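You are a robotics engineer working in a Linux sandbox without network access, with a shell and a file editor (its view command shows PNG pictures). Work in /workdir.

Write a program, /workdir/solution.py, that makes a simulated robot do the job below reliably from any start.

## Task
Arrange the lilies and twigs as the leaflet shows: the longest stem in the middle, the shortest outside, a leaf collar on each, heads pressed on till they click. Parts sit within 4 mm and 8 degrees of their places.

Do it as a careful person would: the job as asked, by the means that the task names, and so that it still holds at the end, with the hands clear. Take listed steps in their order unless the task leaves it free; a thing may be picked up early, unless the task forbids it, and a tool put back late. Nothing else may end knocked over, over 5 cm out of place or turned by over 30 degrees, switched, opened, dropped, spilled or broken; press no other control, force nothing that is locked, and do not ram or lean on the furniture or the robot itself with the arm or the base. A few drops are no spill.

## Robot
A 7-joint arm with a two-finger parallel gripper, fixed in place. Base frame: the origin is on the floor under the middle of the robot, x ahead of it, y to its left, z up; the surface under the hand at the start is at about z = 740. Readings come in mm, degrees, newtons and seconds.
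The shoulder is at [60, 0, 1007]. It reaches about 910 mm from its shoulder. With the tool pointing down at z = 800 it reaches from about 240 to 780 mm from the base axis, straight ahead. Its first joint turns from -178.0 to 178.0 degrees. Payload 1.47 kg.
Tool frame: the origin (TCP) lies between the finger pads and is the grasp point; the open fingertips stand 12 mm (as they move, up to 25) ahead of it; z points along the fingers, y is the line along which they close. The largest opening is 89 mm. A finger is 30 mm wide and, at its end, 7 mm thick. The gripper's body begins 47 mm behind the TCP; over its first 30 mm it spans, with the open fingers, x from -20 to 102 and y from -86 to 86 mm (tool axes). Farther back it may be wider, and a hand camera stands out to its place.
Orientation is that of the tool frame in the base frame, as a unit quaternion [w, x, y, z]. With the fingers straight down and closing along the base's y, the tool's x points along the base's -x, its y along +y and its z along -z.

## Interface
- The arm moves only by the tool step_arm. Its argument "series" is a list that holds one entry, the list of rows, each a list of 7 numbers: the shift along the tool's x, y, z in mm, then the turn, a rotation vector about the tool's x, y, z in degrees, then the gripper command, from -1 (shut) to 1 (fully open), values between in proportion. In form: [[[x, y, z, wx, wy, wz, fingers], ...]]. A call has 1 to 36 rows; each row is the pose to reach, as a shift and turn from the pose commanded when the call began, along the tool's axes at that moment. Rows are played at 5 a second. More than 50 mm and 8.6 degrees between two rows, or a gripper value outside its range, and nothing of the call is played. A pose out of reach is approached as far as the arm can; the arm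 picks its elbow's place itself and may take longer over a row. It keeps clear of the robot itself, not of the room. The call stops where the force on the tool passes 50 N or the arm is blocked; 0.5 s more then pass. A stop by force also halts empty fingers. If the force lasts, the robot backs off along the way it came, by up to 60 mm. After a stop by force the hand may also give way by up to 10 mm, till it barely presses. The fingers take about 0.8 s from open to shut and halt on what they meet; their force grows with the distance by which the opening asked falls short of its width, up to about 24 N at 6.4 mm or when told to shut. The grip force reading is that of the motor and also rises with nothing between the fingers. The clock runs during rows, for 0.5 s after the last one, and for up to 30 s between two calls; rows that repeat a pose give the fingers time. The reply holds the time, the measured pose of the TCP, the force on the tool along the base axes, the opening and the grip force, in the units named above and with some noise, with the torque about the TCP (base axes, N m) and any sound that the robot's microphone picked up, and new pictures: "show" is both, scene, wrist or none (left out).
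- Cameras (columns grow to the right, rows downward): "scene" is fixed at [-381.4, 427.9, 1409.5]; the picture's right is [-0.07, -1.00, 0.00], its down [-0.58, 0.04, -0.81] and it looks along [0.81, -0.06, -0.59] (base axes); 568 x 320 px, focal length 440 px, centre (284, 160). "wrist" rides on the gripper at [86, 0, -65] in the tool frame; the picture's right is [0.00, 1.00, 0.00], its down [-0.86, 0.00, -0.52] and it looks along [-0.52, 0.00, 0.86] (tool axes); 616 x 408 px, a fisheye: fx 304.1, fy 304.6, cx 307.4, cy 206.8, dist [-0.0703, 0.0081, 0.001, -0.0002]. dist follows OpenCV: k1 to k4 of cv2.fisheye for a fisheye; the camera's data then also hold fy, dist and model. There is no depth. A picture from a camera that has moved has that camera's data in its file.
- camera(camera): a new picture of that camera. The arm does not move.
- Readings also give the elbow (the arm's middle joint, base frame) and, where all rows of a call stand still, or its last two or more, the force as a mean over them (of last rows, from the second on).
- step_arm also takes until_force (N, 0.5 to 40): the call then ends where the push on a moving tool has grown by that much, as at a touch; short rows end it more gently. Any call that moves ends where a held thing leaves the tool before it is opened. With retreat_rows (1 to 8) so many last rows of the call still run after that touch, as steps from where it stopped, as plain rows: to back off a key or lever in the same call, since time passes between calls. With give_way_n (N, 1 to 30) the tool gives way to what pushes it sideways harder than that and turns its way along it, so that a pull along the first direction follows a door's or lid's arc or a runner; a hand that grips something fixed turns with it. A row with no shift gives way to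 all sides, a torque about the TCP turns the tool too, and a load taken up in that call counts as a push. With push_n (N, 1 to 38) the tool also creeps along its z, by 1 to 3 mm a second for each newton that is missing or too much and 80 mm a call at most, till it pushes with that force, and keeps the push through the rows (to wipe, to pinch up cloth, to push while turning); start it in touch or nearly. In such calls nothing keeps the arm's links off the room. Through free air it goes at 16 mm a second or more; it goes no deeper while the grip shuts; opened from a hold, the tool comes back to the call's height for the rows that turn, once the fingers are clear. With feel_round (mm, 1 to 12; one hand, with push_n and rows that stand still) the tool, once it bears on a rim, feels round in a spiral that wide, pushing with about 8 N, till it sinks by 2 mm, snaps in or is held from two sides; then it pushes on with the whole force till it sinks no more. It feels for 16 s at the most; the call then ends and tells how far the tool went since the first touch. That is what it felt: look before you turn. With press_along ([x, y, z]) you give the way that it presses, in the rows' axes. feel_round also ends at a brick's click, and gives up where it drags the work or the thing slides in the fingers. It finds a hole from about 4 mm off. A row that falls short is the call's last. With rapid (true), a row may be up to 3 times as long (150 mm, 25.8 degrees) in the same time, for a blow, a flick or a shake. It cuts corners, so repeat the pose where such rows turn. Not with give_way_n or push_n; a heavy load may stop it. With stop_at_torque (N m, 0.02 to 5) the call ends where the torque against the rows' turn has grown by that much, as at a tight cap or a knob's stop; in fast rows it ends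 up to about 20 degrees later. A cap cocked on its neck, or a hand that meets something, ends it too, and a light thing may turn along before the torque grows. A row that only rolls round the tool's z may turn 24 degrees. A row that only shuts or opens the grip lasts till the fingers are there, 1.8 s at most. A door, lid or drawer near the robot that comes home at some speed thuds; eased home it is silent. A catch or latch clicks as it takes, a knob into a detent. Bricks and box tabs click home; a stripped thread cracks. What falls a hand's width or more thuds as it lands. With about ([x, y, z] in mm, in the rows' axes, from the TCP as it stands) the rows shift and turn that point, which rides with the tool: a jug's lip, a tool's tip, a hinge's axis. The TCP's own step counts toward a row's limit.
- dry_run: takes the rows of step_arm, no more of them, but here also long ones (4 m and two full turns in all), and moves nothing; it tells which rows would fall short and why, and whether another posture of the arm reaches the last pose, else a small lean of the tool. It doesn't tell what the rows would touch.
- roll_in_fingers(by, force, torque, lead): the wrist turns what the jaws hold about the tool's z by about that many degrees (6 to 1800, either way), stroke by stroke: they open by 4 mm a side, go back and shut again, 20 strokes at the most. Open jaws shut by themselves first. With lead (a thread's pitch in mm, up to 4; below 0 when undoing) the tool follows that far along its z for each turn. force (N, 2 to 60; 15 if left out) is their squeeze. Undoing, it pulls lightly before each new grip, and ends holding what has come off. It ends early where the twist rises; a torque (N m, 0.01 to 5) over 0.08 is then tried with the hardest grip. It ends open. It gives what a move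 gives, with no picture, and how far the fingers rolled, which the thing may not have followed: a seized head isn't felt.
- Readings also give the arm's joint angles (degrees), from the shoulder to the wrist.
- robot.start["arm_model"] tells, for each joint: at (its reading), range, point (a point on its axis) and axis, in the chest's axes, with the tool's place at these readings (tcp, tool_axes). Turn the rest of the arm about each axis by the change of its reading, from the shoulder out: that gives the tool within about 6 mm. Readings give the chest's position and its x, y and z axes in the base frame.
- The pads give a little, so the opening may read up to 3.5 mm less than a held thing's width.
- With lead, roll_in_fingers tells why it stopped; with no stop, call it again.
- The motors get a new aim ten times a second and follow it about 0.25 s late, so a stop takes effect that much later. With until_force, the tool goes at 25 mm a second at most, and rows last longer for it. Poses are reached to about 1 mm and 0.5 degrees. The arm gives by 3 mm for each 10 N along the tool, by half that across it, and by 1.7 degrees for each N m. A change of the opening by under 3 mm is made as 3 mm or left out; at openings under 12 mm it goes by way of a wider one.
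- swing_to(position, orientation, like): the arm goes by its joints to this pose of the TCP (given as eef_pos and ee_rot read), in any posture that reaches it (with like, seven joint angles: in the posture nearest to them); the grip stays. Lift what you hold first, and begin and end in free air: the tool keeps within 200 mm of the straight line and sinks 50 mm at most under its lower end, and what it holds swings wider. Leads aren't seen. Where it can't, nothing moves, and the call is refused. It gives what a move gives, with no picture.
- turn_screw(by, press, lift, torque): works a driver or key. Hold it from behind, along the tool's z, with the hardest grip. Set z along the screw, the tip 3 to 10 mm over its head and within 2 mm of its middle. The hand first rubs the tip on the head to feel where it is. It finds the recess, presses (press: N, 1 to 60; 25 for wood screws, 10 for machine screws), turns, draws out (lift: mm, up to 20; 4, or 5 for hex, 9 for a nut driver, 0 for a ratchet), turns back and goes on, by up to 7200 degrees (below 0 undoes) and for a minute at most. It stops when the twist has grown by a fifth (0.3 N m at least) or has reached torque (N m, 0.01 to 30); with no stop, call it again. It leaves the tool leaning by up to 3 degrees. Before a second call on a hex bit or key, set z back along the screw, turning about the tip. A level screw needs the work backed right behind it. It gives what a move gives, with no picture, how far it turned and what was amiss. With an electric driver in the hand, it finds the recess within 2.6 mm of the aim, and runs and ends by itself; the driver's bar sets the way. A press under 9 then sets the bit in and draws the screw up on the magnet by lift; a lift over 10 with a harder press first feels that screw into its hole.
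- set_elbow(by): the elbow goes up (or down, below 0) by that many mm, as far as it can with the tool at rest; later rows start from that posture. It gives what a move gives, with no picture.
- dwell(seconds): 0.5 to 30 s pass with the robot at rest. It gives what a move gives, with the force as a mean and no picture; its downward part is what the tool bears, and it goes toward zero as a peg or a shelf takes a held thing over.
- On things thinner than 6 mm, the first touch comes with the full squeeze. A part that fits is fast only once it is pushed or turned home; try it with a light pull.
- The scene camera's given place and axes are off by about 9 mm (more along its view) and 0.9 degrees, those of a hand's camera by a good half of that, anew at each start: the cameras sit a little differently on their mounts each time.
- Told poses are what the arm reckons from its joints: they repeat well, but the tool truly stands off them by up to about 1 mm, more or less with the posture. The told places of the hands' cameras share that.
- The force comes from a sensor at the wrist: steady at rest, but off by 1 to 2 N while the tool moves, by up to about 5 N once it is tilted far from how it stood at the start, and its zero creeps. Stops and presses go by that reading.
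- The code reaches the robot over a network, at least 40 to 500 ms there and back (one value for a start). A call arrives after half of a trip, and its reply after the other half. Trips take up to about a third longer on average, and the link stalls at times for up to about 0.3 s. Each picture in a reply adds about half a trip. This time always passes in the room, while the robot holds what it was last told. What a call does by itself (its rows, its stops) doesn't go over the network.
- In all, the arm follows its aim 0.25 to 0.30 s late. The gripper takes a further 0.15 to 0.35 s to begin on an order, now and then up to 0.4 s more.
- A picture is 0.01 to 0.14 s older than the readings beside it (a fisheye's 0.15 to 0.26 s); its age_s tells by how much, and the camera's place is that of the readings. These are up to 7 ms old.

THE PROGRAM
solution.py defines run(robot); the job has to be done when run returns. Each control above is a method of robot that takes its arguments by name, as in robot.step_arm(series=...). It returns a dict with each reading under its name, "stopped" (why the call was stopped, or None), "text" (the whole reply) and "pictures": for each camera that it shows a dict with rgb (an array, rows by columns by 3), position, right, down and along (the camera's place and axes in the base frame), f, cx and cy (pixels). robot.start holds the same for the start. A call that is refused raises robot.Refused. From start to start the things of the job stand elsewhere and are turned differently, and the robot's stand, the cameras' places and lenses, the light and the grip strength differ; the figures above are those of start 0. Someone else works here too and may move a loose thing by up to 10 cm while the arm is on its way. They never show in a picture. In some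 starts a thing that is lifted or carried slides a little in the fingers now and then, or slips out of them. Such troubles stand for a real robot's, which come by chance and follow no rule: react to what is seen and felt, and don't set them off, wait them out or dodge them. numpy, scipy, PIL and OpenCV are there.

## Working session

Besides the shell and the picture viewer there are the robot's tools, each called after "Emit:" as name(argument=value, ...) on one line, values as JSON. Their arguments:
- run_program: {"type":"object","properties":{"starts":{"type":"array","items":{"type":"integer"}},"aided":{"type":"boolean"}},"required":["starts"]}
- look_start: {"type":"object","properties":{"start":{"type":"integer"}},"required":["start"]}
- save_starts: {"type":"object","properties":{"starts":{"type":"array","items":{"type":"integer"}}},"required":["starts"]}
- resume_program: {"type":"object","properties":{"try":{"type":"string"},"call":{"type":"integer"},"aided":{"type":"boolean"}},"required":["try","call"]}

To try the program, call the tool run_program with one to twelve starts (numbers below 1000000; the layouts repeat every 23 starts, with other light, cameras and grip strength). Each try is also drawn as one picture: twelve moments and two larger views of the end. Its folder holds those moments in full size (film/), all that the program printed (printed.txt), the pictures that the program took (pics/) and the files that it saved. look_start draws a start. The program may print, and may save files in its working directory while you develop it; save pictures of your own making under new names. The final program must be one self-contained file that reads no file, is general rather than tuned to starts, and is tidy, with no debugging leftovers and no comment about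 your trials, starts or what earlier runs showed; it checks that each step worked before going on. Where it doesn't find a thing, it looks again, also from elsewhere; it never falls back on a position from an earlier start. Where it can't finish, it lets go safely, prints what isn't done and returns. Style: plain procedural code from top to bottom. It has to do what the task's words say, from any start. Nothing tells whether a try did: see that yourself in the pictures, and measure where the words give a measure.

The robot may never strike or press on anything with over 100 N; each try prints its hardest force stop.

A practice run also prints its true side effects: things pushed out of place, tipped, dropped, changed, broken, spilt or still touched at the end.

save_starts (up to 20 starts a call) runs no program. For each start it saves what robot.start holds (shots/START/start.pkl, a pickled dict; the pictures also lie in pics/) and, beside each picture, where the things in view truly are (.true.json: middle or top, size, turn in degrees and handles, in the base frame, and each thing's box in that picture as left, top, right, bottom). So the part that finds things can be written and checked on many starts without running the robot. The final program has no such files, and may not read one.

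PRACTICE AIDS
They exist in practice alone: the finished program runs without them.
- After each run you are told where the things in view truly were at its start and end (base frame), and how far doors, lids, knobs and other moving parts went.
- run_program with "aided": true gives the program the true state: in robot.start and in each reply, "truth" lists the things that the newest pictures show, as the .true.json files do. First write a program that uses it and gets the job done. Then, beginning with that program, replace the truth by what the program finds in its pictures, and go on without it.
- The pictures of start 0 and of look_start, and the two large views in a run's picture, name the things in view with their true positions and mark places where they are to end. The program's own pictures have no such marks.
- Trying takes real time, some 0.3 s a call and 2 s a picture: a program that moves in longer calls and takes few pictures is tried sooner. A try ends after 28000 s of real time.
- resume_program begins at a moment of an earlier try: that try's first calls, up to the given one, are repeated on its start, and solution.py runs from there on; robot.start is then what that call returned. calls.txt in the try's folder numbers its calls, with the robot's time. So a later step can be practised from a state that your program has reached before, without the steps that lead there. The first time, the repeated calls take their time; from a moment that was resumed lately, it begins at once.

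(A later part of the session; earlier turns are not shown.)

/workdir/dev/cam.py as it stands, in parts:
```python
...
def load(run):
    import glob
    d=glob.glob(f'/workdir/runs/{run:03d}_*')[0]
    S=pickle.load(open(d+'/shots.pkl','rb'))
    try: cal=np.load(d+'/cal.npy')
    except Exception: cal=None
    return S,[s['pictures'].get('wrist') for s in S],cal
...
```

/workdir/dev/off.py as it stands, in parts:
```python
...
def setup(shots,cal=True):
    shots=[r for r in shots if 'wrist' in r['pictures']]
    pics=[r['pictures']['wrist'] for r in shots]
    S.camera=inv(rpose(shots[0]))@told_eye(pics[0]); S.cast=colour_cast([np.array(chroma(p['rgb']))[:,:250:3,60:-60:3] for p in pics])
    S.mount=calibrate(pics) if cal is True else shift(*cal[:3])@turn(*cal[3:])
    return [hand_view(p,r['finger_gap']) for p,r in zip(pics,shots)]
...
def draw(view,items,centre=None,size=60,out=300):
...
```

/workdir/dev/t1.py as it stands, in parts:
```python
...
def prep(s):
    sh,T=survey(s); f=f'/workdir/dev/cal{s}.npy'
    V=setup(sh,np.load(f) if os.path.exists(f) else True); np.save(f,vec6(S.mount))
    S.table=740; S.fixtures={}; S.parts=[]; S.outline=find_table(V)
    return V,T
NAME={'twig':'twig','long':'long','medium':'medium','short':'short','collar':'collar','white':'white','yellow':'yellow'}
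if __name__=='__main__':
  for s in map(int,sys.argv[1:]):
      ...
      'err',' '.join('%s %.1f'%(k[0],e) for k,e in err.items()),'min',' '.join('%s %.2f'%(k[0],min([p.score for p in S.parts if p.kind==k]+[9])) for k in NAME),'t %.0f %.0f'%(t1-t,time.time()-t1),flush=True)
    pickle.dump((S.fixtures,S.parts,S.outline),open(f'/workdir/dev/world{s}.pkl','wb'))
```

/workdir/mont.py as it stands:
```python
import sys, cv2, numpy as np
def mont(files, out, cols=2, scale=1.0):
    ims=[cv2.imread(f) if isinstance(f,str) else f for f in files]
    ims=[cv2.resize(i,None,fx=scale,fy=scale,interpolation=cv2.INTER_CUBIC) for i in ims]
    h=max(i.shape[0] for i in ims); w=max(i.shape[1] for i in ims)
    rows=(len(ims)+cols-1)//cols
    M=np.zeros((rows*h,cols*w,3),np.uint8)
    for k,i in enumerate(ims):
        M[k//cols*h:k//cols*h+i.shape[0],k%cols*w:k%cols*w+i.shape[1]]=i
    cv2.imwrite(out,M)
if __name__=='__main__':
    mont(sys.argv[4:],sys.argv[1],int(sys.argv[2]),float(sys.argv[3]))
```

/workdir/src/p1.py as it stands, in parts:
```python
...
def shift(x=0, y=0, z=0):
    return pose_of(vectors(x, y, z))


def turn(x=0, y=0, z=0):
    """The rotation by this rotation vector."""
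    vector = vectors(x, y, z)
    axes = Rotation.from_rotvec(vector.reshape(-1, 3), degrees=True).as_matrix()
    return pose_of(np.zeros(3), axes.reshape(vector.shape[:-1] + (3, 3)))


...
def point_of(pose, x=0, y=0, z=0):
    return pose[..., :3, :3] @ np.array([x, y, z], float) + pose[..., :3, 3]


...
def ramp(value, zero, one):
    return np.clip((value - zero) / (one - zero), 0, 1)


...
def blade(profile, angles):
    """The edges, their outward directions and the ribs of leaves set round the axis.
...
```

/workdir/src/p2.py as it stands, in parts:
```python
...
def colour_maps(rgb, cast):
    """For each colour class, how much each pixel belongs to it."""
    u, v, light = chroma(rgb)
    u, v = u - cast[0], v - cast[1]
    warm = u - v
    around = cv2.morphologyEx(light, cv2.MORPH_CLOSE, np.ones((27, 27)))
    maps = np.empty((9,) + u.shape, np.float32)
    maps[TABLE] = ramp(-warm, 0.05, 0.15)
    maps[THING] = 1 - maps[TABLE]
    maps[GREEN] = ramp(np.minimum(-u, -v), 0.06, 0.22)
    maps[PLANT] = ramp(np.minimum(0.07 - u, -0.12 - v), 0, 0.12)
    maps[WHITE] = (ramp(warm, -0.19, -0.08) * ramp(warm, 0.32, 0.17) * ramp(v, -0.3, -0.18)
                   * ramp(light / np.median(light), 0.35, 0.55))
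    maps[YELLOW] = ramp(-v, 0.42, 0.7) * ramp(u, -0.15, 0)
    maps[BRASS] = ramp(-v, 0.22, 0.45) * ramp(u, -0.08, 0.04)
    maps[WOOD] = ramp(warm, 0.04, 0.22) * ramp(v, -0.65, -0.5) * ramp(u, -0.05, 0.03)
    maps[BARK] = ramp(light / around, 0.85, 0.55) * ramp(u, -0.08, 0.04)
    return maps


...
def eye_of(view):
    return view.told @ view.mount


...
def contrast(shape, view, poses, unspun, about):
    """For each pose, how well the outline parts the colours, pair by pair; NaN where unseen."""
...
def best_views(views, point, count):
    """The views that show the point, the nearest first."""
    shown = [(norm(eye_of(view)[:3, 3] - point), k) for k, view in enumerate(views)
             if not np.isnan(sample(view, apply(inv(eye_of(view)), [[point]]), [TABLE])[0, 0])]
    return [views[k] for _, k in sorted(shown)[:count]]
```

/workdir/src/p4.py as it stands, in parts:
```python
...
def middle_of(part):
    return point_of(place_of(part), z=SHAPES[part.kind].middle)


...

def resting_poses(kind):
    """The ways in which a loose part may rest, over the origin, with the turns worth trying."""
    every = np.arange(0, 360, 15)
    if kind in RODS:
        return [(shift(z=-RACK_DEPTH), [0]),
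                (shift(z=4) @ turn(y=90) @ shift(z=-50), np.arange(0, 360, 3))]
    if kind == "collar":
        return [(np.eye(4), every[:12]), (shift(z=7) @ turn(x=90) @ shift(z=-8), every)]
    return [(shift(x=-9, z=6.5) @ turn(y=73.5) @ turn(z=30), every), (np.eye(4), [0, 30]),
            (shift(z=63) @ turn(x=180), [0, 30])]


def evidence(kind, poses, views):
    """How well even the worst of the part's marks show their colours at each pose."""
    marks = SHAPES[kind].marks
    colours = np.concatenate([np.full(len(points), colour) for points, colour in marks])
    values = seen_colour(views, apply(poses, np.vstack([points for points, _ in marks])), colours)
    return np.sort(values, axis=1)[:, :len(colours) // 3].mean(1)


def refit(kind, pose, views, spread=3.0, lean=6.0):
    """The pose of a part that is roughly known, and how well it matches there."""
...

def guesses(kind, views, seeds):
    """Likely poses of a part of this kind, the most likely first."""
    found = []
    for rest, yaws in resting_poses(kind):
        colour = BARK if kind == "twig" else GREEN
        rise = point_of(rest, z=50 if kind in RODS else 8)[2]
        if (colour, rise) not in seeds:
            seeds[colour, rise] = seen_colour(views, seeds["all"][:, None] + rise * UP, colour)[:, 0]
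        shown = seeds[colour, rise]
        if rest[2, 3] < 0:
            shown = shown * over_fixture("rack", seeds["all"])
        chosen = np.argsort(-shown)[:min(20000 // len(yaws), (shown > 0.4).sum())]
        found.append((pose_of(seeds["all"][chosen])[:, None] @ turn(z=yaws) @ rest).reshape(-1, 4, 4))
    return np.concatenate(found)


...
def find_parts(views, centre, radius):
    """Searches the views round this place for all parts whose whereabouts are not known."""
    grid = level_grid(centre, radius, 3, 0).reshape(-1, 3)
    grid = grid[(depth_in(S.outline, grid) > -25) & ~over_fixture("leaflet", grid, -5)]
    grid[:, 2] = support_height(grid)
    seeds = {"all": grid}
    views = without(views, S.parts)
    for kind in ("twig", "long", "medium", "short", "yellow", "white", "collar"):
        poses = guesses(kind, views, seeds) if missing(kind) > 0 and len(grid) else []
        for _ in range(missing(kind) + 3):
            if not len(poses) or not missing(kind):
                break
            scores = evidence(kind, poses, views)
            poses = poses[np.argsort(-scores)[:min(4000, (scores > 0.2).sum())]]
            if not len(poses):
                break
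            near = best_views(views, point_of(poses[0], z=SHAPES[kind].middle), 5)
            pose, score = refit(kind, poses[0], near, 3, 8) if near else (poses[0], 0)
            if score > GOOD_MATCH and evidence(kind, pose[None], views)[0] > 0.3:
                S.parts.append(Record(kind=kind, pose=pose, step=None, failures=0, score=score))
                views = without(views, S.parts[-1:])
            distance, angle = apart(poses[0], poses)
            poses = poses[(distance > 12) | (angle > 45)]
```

View /workdir/v/a.png

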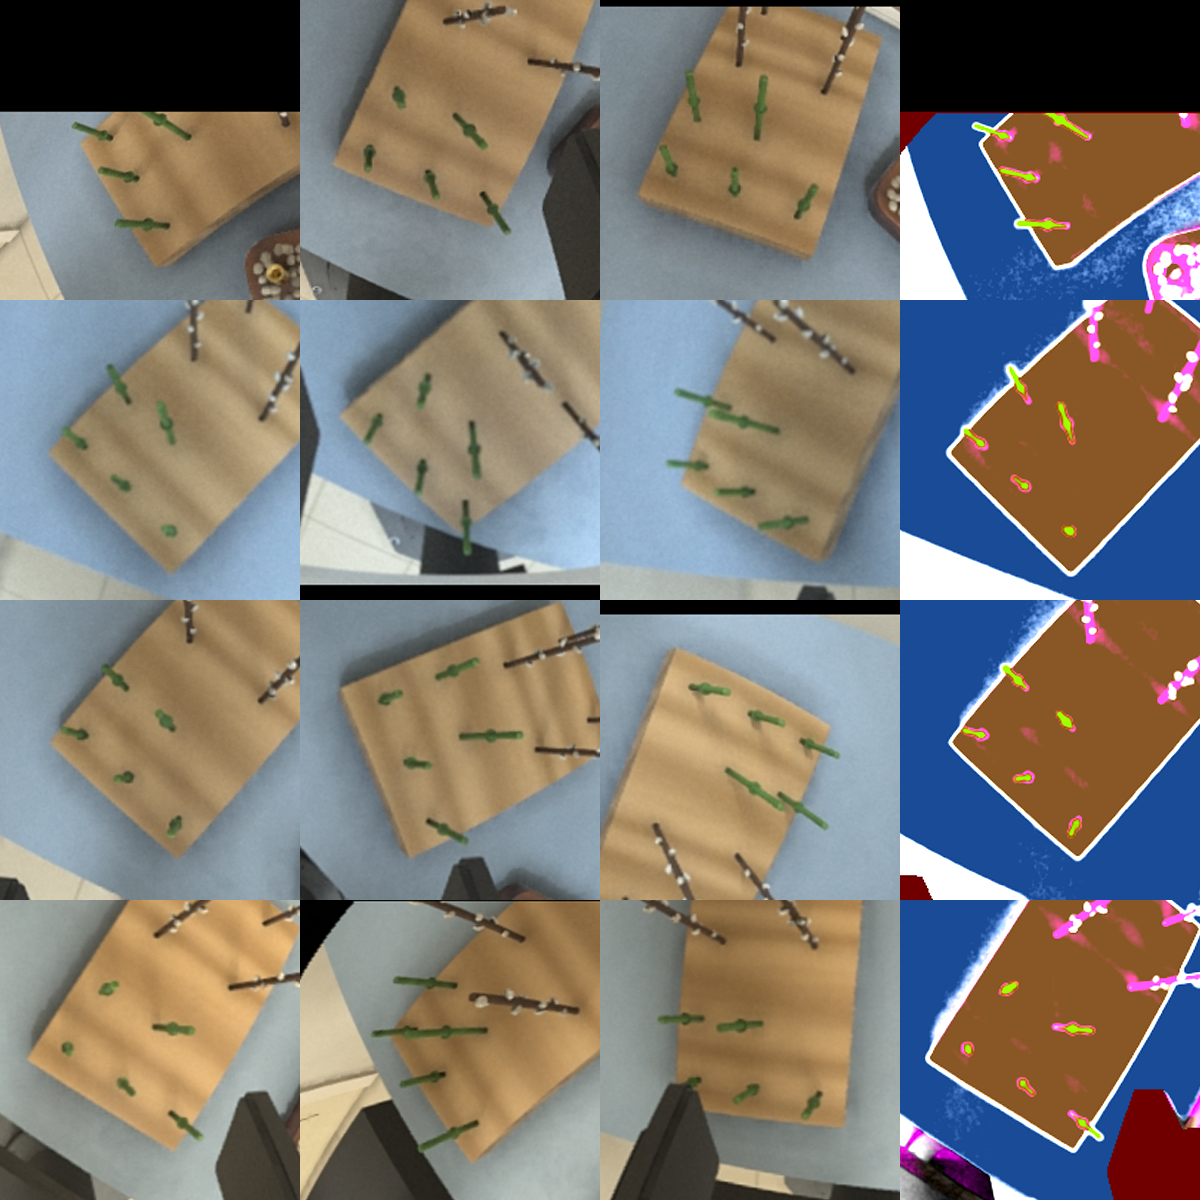

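```bash
cd /workdir; python3 - <<'E'
import re
p=open('src/p2.py').read()
p=p.replace("""    maps[GREEN] = ramp(np.minimum(-u, -v), 0.06, 0.22)
""","""    near_green = cv2.dilate(ramp(np.minimum(-u, -v), 0.04, 0.16), np.ones((5, 5)))
    maps[GREEN] = ramp(-1.5 * u - v, 0.12, 0.52) * near_green
""")
open('src/p2.py','w').write(p)
p=open('src/p4.py').read()
i=p.index('def resting_poses'); j=p.index('def evidence')
p=p[:i]+'''def resting_poses(kind, fallen):
    """The ways in which a loose part may rest, over the origin, with the turns worth trying."""
    every = np.arange(0, 360, 15)
    if kind in RODS and fallen:
        return [(shift(z=4) @ turn(y=90) @ shift(z=-50), np.arange(0, 360, 3))]
    if kind in RODS:
        return [(shift(z=-RACK_DEPTH), [0])]
    if kind == "collar":
        return [(np.eye(4), every[:12]), (shift(z=7) @ turn(x=90) @ shift(z=-8), every)]
    return [(shift(x=-9, z=6.5) @ turn(y=73.5) @ turn(z=30), every), (np.eye(4), [0, 30]),
            (shift(z=63) @ turn(x=180), [0, 30])]


'''+p[j:]
p=p.replace("def guesses(kind, views, seeds):","def guesses(kind, fallen, views, seeds):").replace("in resting_poses(kind):","in resting_poses(kind, fallen):")
p=p.replace('''    for kind in ("twig", "long", "medium", "short", "yellow", "white", "collar"):
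        poses = guesses(kind, views, seeds)''','''    for kind, fallen in [(k, False) for k in (*RODS, "yellow", "white", "collar")] + [
            (k, True) for k in RODS]:
        poses = guesses(kind, fallen, views, seeds)''')
open('src/p4.py','w').write(p)
E
(python3 dev/t1.py 0 2 4 6 > v/o1.txt 2>&1 & python3 dev/t1.py 5 13 1 3 > v/o2.txt 2>&1; wait); cat v/o1.txt v/o2.txt
```

```text
0 fix 0.85 0.74 0.60 0.83 stand [0.78 0.44] -0.3 miss {} err s 1.6 c 1.9 m 2.2 l 1.2 t 2.5 w 1.5 min t 0.56 l 0.63 m 0.60 s 0.59 c 0.68 w 0.52 y 0.31 t 4 10
2 fix 0.84 0.74 0.63 0.82 stand [ 0.29 -1.35] -0.3 miss {'collar': 1} err c 45.6 t 1.5 w 2.4 y 7.8 s 2.7 m 4.0 l 1.7 min t 0.53 l 0.51 m 0.52 s 0.45 c 0.54 w 0.50 y 0.31 t 4 10
4 fix 0.77 0.75 0.60 0.80 stand [ 0.49 -0.5 ] -0.2 miss {} err s 1.9 c 1.4 m 1.0 l 2.1 t 0.9 w 1.3 y 1.4 min t 0.60 l 0.69 m 0.61 s 0.55 c 0.62 w 0.45 y 0.45 t 8 9
6 fix 0.75 0.73 0.64 0.82 stand [-0.18  0.34] -0.5 miss {} err s 3.5 c 1.8 m 2.5 l 1.6 t 2.5 w 1.5 min t 0.47 l 0.57 m 0.55 s 0.54 c 0.59 w 0.44 y 0.34 t 9 8
5 fix 0.82 0.75 0.62 0.81 stand [ 0.8  -0.12] -0.6 miss {'white': 2} err s 2.9 c 1.5 m 1.8 l 1.7 t 1.2 w 303.0 y 2.5 min t 0.61 l 0.63 m 0.62 s 0.58 c 0.59 w 0.51 y 0.41 t 5 10
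13 fix 0.77 0.77 0.58 0.78 stand [-0.24 -1.97] 0.0 miss {'collar': 1} err s 61.4 c 225.8 m 119.1 l 1.1 t 1.6 w 1.7 min t 0.58 l 0.52 m 0.57 s 0.56 c 0.63 w 0.32 y 0.47 t 5 8
1 fix 0.82 0.77 0.62 0.80 stand [0.69 0.57] 0.2 miss {} err s 59.5 c 1.8 m 2.4 l 86.2 t 1.1 w 1.4 min t 0.58 l 0.44 m 0.52 s 0.54 c 0.48 w 0.49 y 0.37 t 11 6
3 fix 0.81 0.76 0.62 0.83 stand [ 0.14 -0.01] -0.0 miss {'long': 1, 'medium': 1} err s 3.7 c 1.8 m 134.3 l 999.0 t 1.4 w 1.3 min t 0.48 l 9.00 m 0.49 s 0.40 c 0.63 w 0.44 y 0.37 t 10 8
```

```bash
cd /workdir; cat > dev/t2.py <<'E'
exec(open('/workdir/dev/t1.py').read().split("if __name__")[0])
ims=[]
for s in map(int,sys.argv[1:]):
    V,T=prep(s); F,P,O=pickle.load(open(f'dev/world{s}.pkl','rb'))
    bad=[]
    for x in T:
        k=[k for k in NAME if k in x['name']]
        if not k: continue
        k=k[0]; c={'twig':106.5,'collar':15.3,'white':31.5,'yellow':31.5}.get(k) or STEM_LENGTH[k]/2
        d=min([norm(point_of(p.pose,z=c)-x['centre']) for p in P if p.kind==k]+[999])
        if d>5: bad.append(np.array(x['centre'])); print(s,x['name'],x['centre'],x['tilt'],x['yaw'],'%.0f'%d)
    bad+=[middle_of(p) for p in P if p.score<0.36]
    for c in bad:
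        for j,v in enumerate(best_views(V,c,3)):
            im=draw(v,[(p.kind,p.pose) for p in P if norm(middle_of(p)-c)<70] if j!=1 else [],c,70,200); cv2.putText(im,str(s),(2,14),0,.5,(0,255,255),1); ims.append(im)
mont(ims[:36],'v/a.png',6,1)
E
python3 dev/t2.py 1 2 3 5 13
```

```text
1 short green stem [300.0, 230.0, 796.0] 0 -80.0 60
1 long green stem [369.0, 181.0, 821.0] 0 -80.0 86
2 green leaf collar [614.0, -114.0, 749.0] 80 67.0 46
2 yellow lily head [751.0, -160.0, 755.0] 73 64.0 8
3 long green stem [156.0, 523.0, 821.0] 0 -39.0 999
3 medium green stem [165.0, 439.0, 808.0] 0 -39.0 134
5 white lily head [517.0, -629.0, 760.0] 63 165.0 303
5 white lily head [556.0, -497.0, 783.0] 0 -90.0 168
13 short green stem [308.0, 206.0, 796.0] 0 -88.0 61
13 green leaf collar [240.0, -388.0, 755.0] 0 76.0 226
13 medium green stem [313.0, 86.0, 808.0] 0 -88.0 119
```

View /workdir/v/a.png

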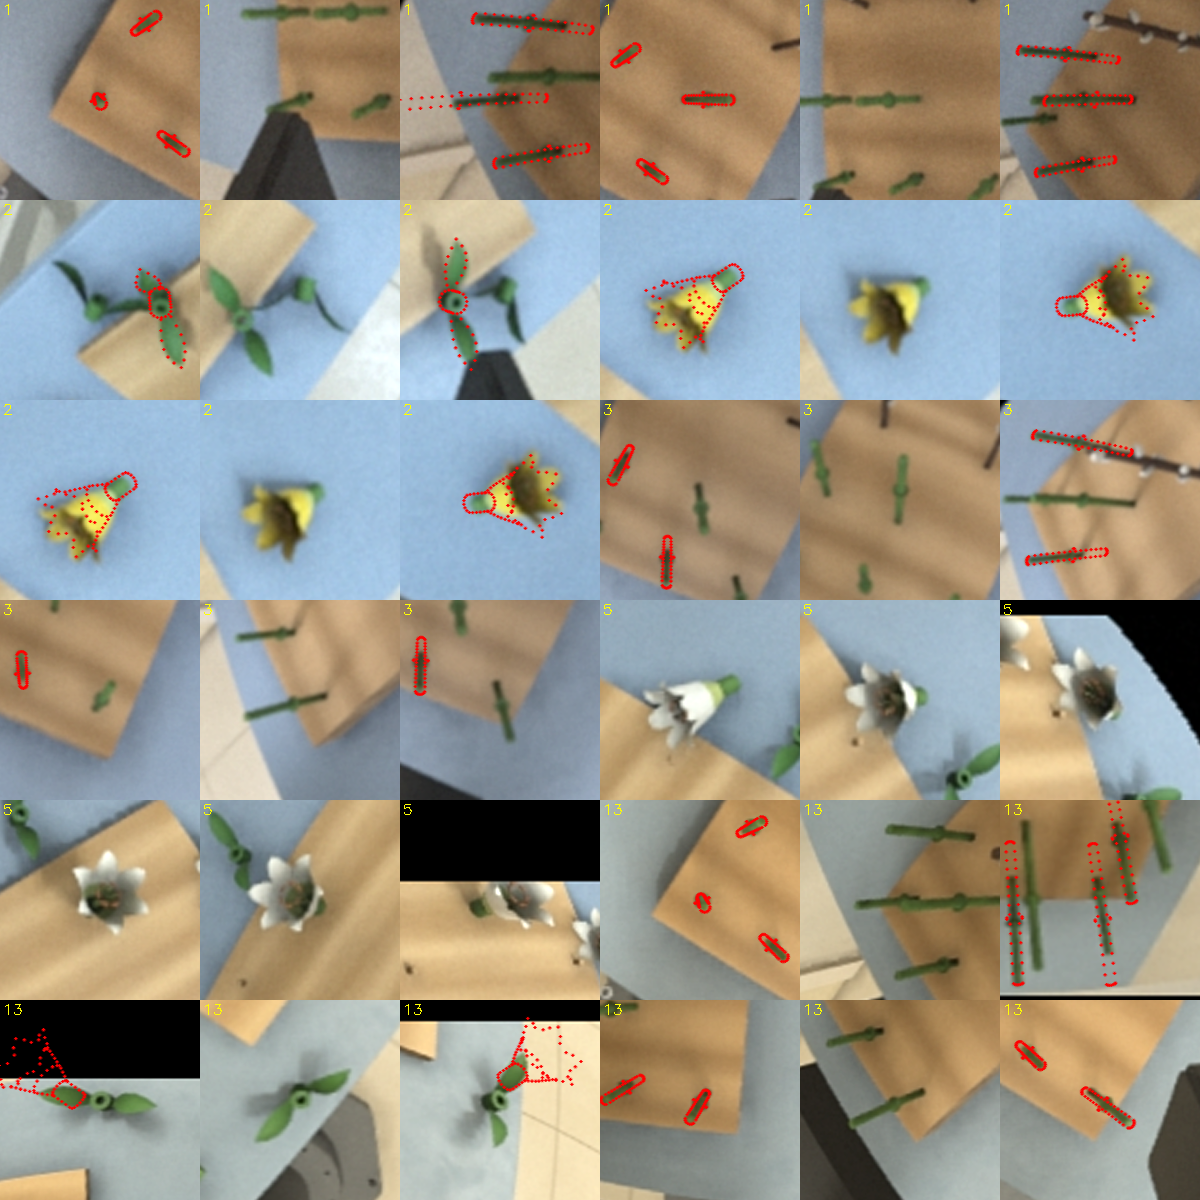

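```bash
cd /workdir; cat > dev/t3.py <<'E'
exec(open('/workdir/dev/off.py').read())
sh,_,cal=load(5); sh=[r for r in sh if 'wrist' in r['pictures']]
V=setup(sh,cal); S.table=740
F,P,O=pickle.load(open('dev/world5.pkl','rb')); S.fixtures=F
ims=[]
for p in P:
    c=middle_of(p); vs=best_views(V,c,4)
    if norm(eye_of(vs[0])[:3,3]-c)>230: continue
    pose,sc=refit(p.kind,p.pose,vs,2,5); print(p.kind,c,['%.0f'%norm(eye_of(v)[:3,3]-c) for v in vs],'%.2f'%sc,pose[:3,3],pose[:3,2])
    if p.kind in HEADS+('collar',):
        for v in vs[:2]: ims.append(draw(v,[(p.kind,pose)],None,50,300))
mont(ims[:16],'v/a.png',4,1)
E
python3 dev/t3.py
```

```text
twig [528.93 113.21 851.23] ['195', '209', '212', '225'] 0.52 [528.88 115.11 745.33] [-0.   -0.02  1.  ]
twig [452.96 136.86 850.77] ['183', '188', '239', '258'] 0.50 [452.47 139.74 745.07] [ 0.   -0.02  1.  ]
medium [318.57 165.72 806.41] ['205', '241', '318', '339'] 0.61 [318.78 166.5  744.31] [ 0.   -0.01  1.  ]
white [ 591.2  -334.81  753.37] ['150', '152', '152', '153'] 0.59 [ 619.34 -333.02  746.  ] [-0.96 -0.07  0.28]
collar [ 569.16 -228.02  752.48] ['85', '85', '85', '85'] 0.62 [ 569.73 -228.71  737.33] [0.17 0.   0.99]
collar [ 598.73 -147.28  753.04] ['151', '152', '152', '152'] 0.60 [ 599.01 -147.26  739.97] [-0.01 -0.01  1.  ]
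```

View /workdir/v/a.png

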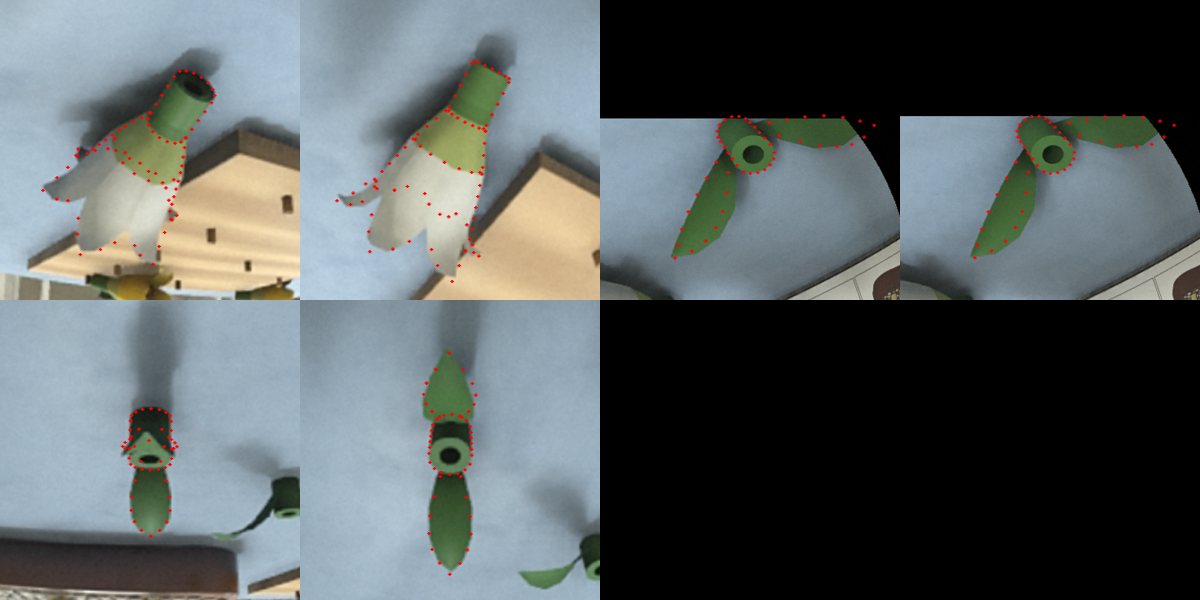

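```bash
cd /workdir; cat > dev/t3.py <<'E'
exec(open('/workdir/dev/off.py').read())
sh,_,cal=load(5); sh=[r for r in sh if 'wrist' in r['pictures']]
V=setup(sh,cal); S.table=740
F,P,O=pickle.load(open('dev/world5.pkl','rb')); S.fixtures=F
def mk_head(x):
    edge,out,rib=blade([(x[5],51,x[6]),(x[7],56,x[8]),(x[9],60,x[10]),(x[11],x[12],0)],np.arange(0,360,60))
    return Record(tubes=[(np.eye(4),0,x[0],18,x[0],GREEN,(0,)),(np.eye(4),18,x[1],x[2],x[3],PLANT,(1,)),(np.eye(4),x[2],x[3],50,x[4],WHITE,())],rims=[(edge,out,WHITE)],balls=0,middle=30,band=2)
def mk_collar(x):
    r=[12,17,22,27,32,37,x[14]]
    edge,out,rib=blade([(r[k],x[1+k],x[8+k] if k<6 else 0) for k in range(7)],[0,180])
    return Record(tubes=[(np.eye(4),0,x[0],x[15],x[0],GREEN,(0,1))],rims=[(edge,out,GREEN)],balls=0,middle=12,band=2)
kind=sys.argv[1]
if kind=='white': mk,x0,c=mk_head,np.array([6.75,7,31,12.5,18.5,18,8,20.5,7.5,23.5,4.8,28,63]),np.array([591,-334,753])
else: mk,x0,c=mk_collar,np.array([7,10.5,15.8,20.3,24,27,29,30,3.6,5.6,7,7.3,6.2,3.6,42,16]),np.array([599,-147,753])
p=min(P,key=lambda p:norm(middle_of(p)-c)); vs=[v for v in best_views(V,c,16) if norm(eye_of(v)[:3,3]-c)<240]; print(len(vs))
pose,_=refit(kind,p.pose,vs,2,5)
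def sc(x,pose):
    return np.mean([np.nan_to_num(contrast(mk(x),v,pose[None],pose[None],pose)).mean() for v in vs])
x=x0.copy(); best=sc(x,pose); print(best)
for st in (1,.6,.4,.3,.2):
    for k in list(range(len(x)))*2:
        for d in (st,-st):
            y=x.copy(); y[k]+=d; s=sc(y,pose)-2e-5*((y-x0)**2).sum()
            if s>best: best,x=s,y
    pose=fit(mk(x),pose,vs,(.5,.5,.5,1,1,2),8); best=sc(x,pose)-2e-5*((x-x0)**2).sum(); print(best,x,pose[:3,3],pose[:3,2])
SHAPES[kind]=mk(x)
mont([draw(v,[(kind,pose)],None,48,300) for v in vs[:8]],f'v/{kind}.png',4,1)
E
python3 dev/t3.py white > v/o1.txt & python3 dev/t3.py collar > v/o2.txt; wait; cat v/o1.txt v/o2.txt; python3 mont.py v/a.png 1 1 v/white.png v/collar.png
```

```text
10
0.5042214
0.5833833119392395 [ 6.75  7.   30.   13.5  18.5  17.    8.   18.5   8.5  22.5   5.8  26.   62.  ] [ 619.56 -332.88  745.99] [-0.96 -0.07  0.28]
0.5934315262123108 [ 6.75  7.6  30.6  13.5  17.9  17.    8.   18.5   7.9  22.5   5.8  27.2  60.8 ] [ 619.47 -332.96  746.03] [-0.96 -0.07  0.28]
0.5933087406440735 [ 6.75  7.6  30.6  13.5  17.9  17.    8.   18.5   7.9  22.5   5.8  27.2  60.8 ] [ 619.47 -332.95  746.03] [-0.96 -0.07  0.28]
0.5938934296768188 [ 6.75  7.6  30.6  13.5  17.9  17.    8.   18.8   7.9  22.5   5.8  27.2  60.8 ] [ 619.48 -332.95  746.01] [-0.96 -0.07  0.28]
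0.5951625662384034 [ 6.75  7.4  30.6  13.5  17.9  17.    7.8  18.8   8.1  22.5   5.8  27.2  60.8 ] [ 619.49 -332.93  745.99] [-0.96 -0.07  0.29]
6
0.5993173
0.7465157531166077 [ 7.  12.5 17.8 22.3 26.  29.  29.  28.   5.6  6.6  7.   6.3  5.2  3.6 41.  15. ] [ 598.9  -147.24  740.39] [-0.  0.  1.]
0.7991830873565674 [ 7.  13.7 19.  23.5 27.2 28.4 29.  28.   5.   7.2  7.   6.9  5.2  3.6 41.  15. ] [ 598.89 -147.25  740.33] [0.   0.01 1.  ]
0.812496169909668 [ 7.  13.7 19.8 23.9 27.2 28.4 29.  28.   5.4  7.2  7.4  6.9  5.2  3.2 41.4 15. ] [ 598.87 -147.26  740.28] [0.   0.01 1.  ]
0.8155552253196716 [ 7.  13.7 20.1 23.9 27.2 28.4 29.  28.   5.4  7.2  7.1  6.9  5.5  3.2 41.1 14.7] [ 598.85 -147.26  740.3 ] [0.   0.01 1.  ]
0.8185422447937012 [ 7.  13.7 20.1 23.9 27.  28.4 28.8 28.   5.2  7.2  7.3  6.7  5.3  3.2 41.3 14.7] [ 598.86 -147.24  740.35] [0. 0. 1.]
```

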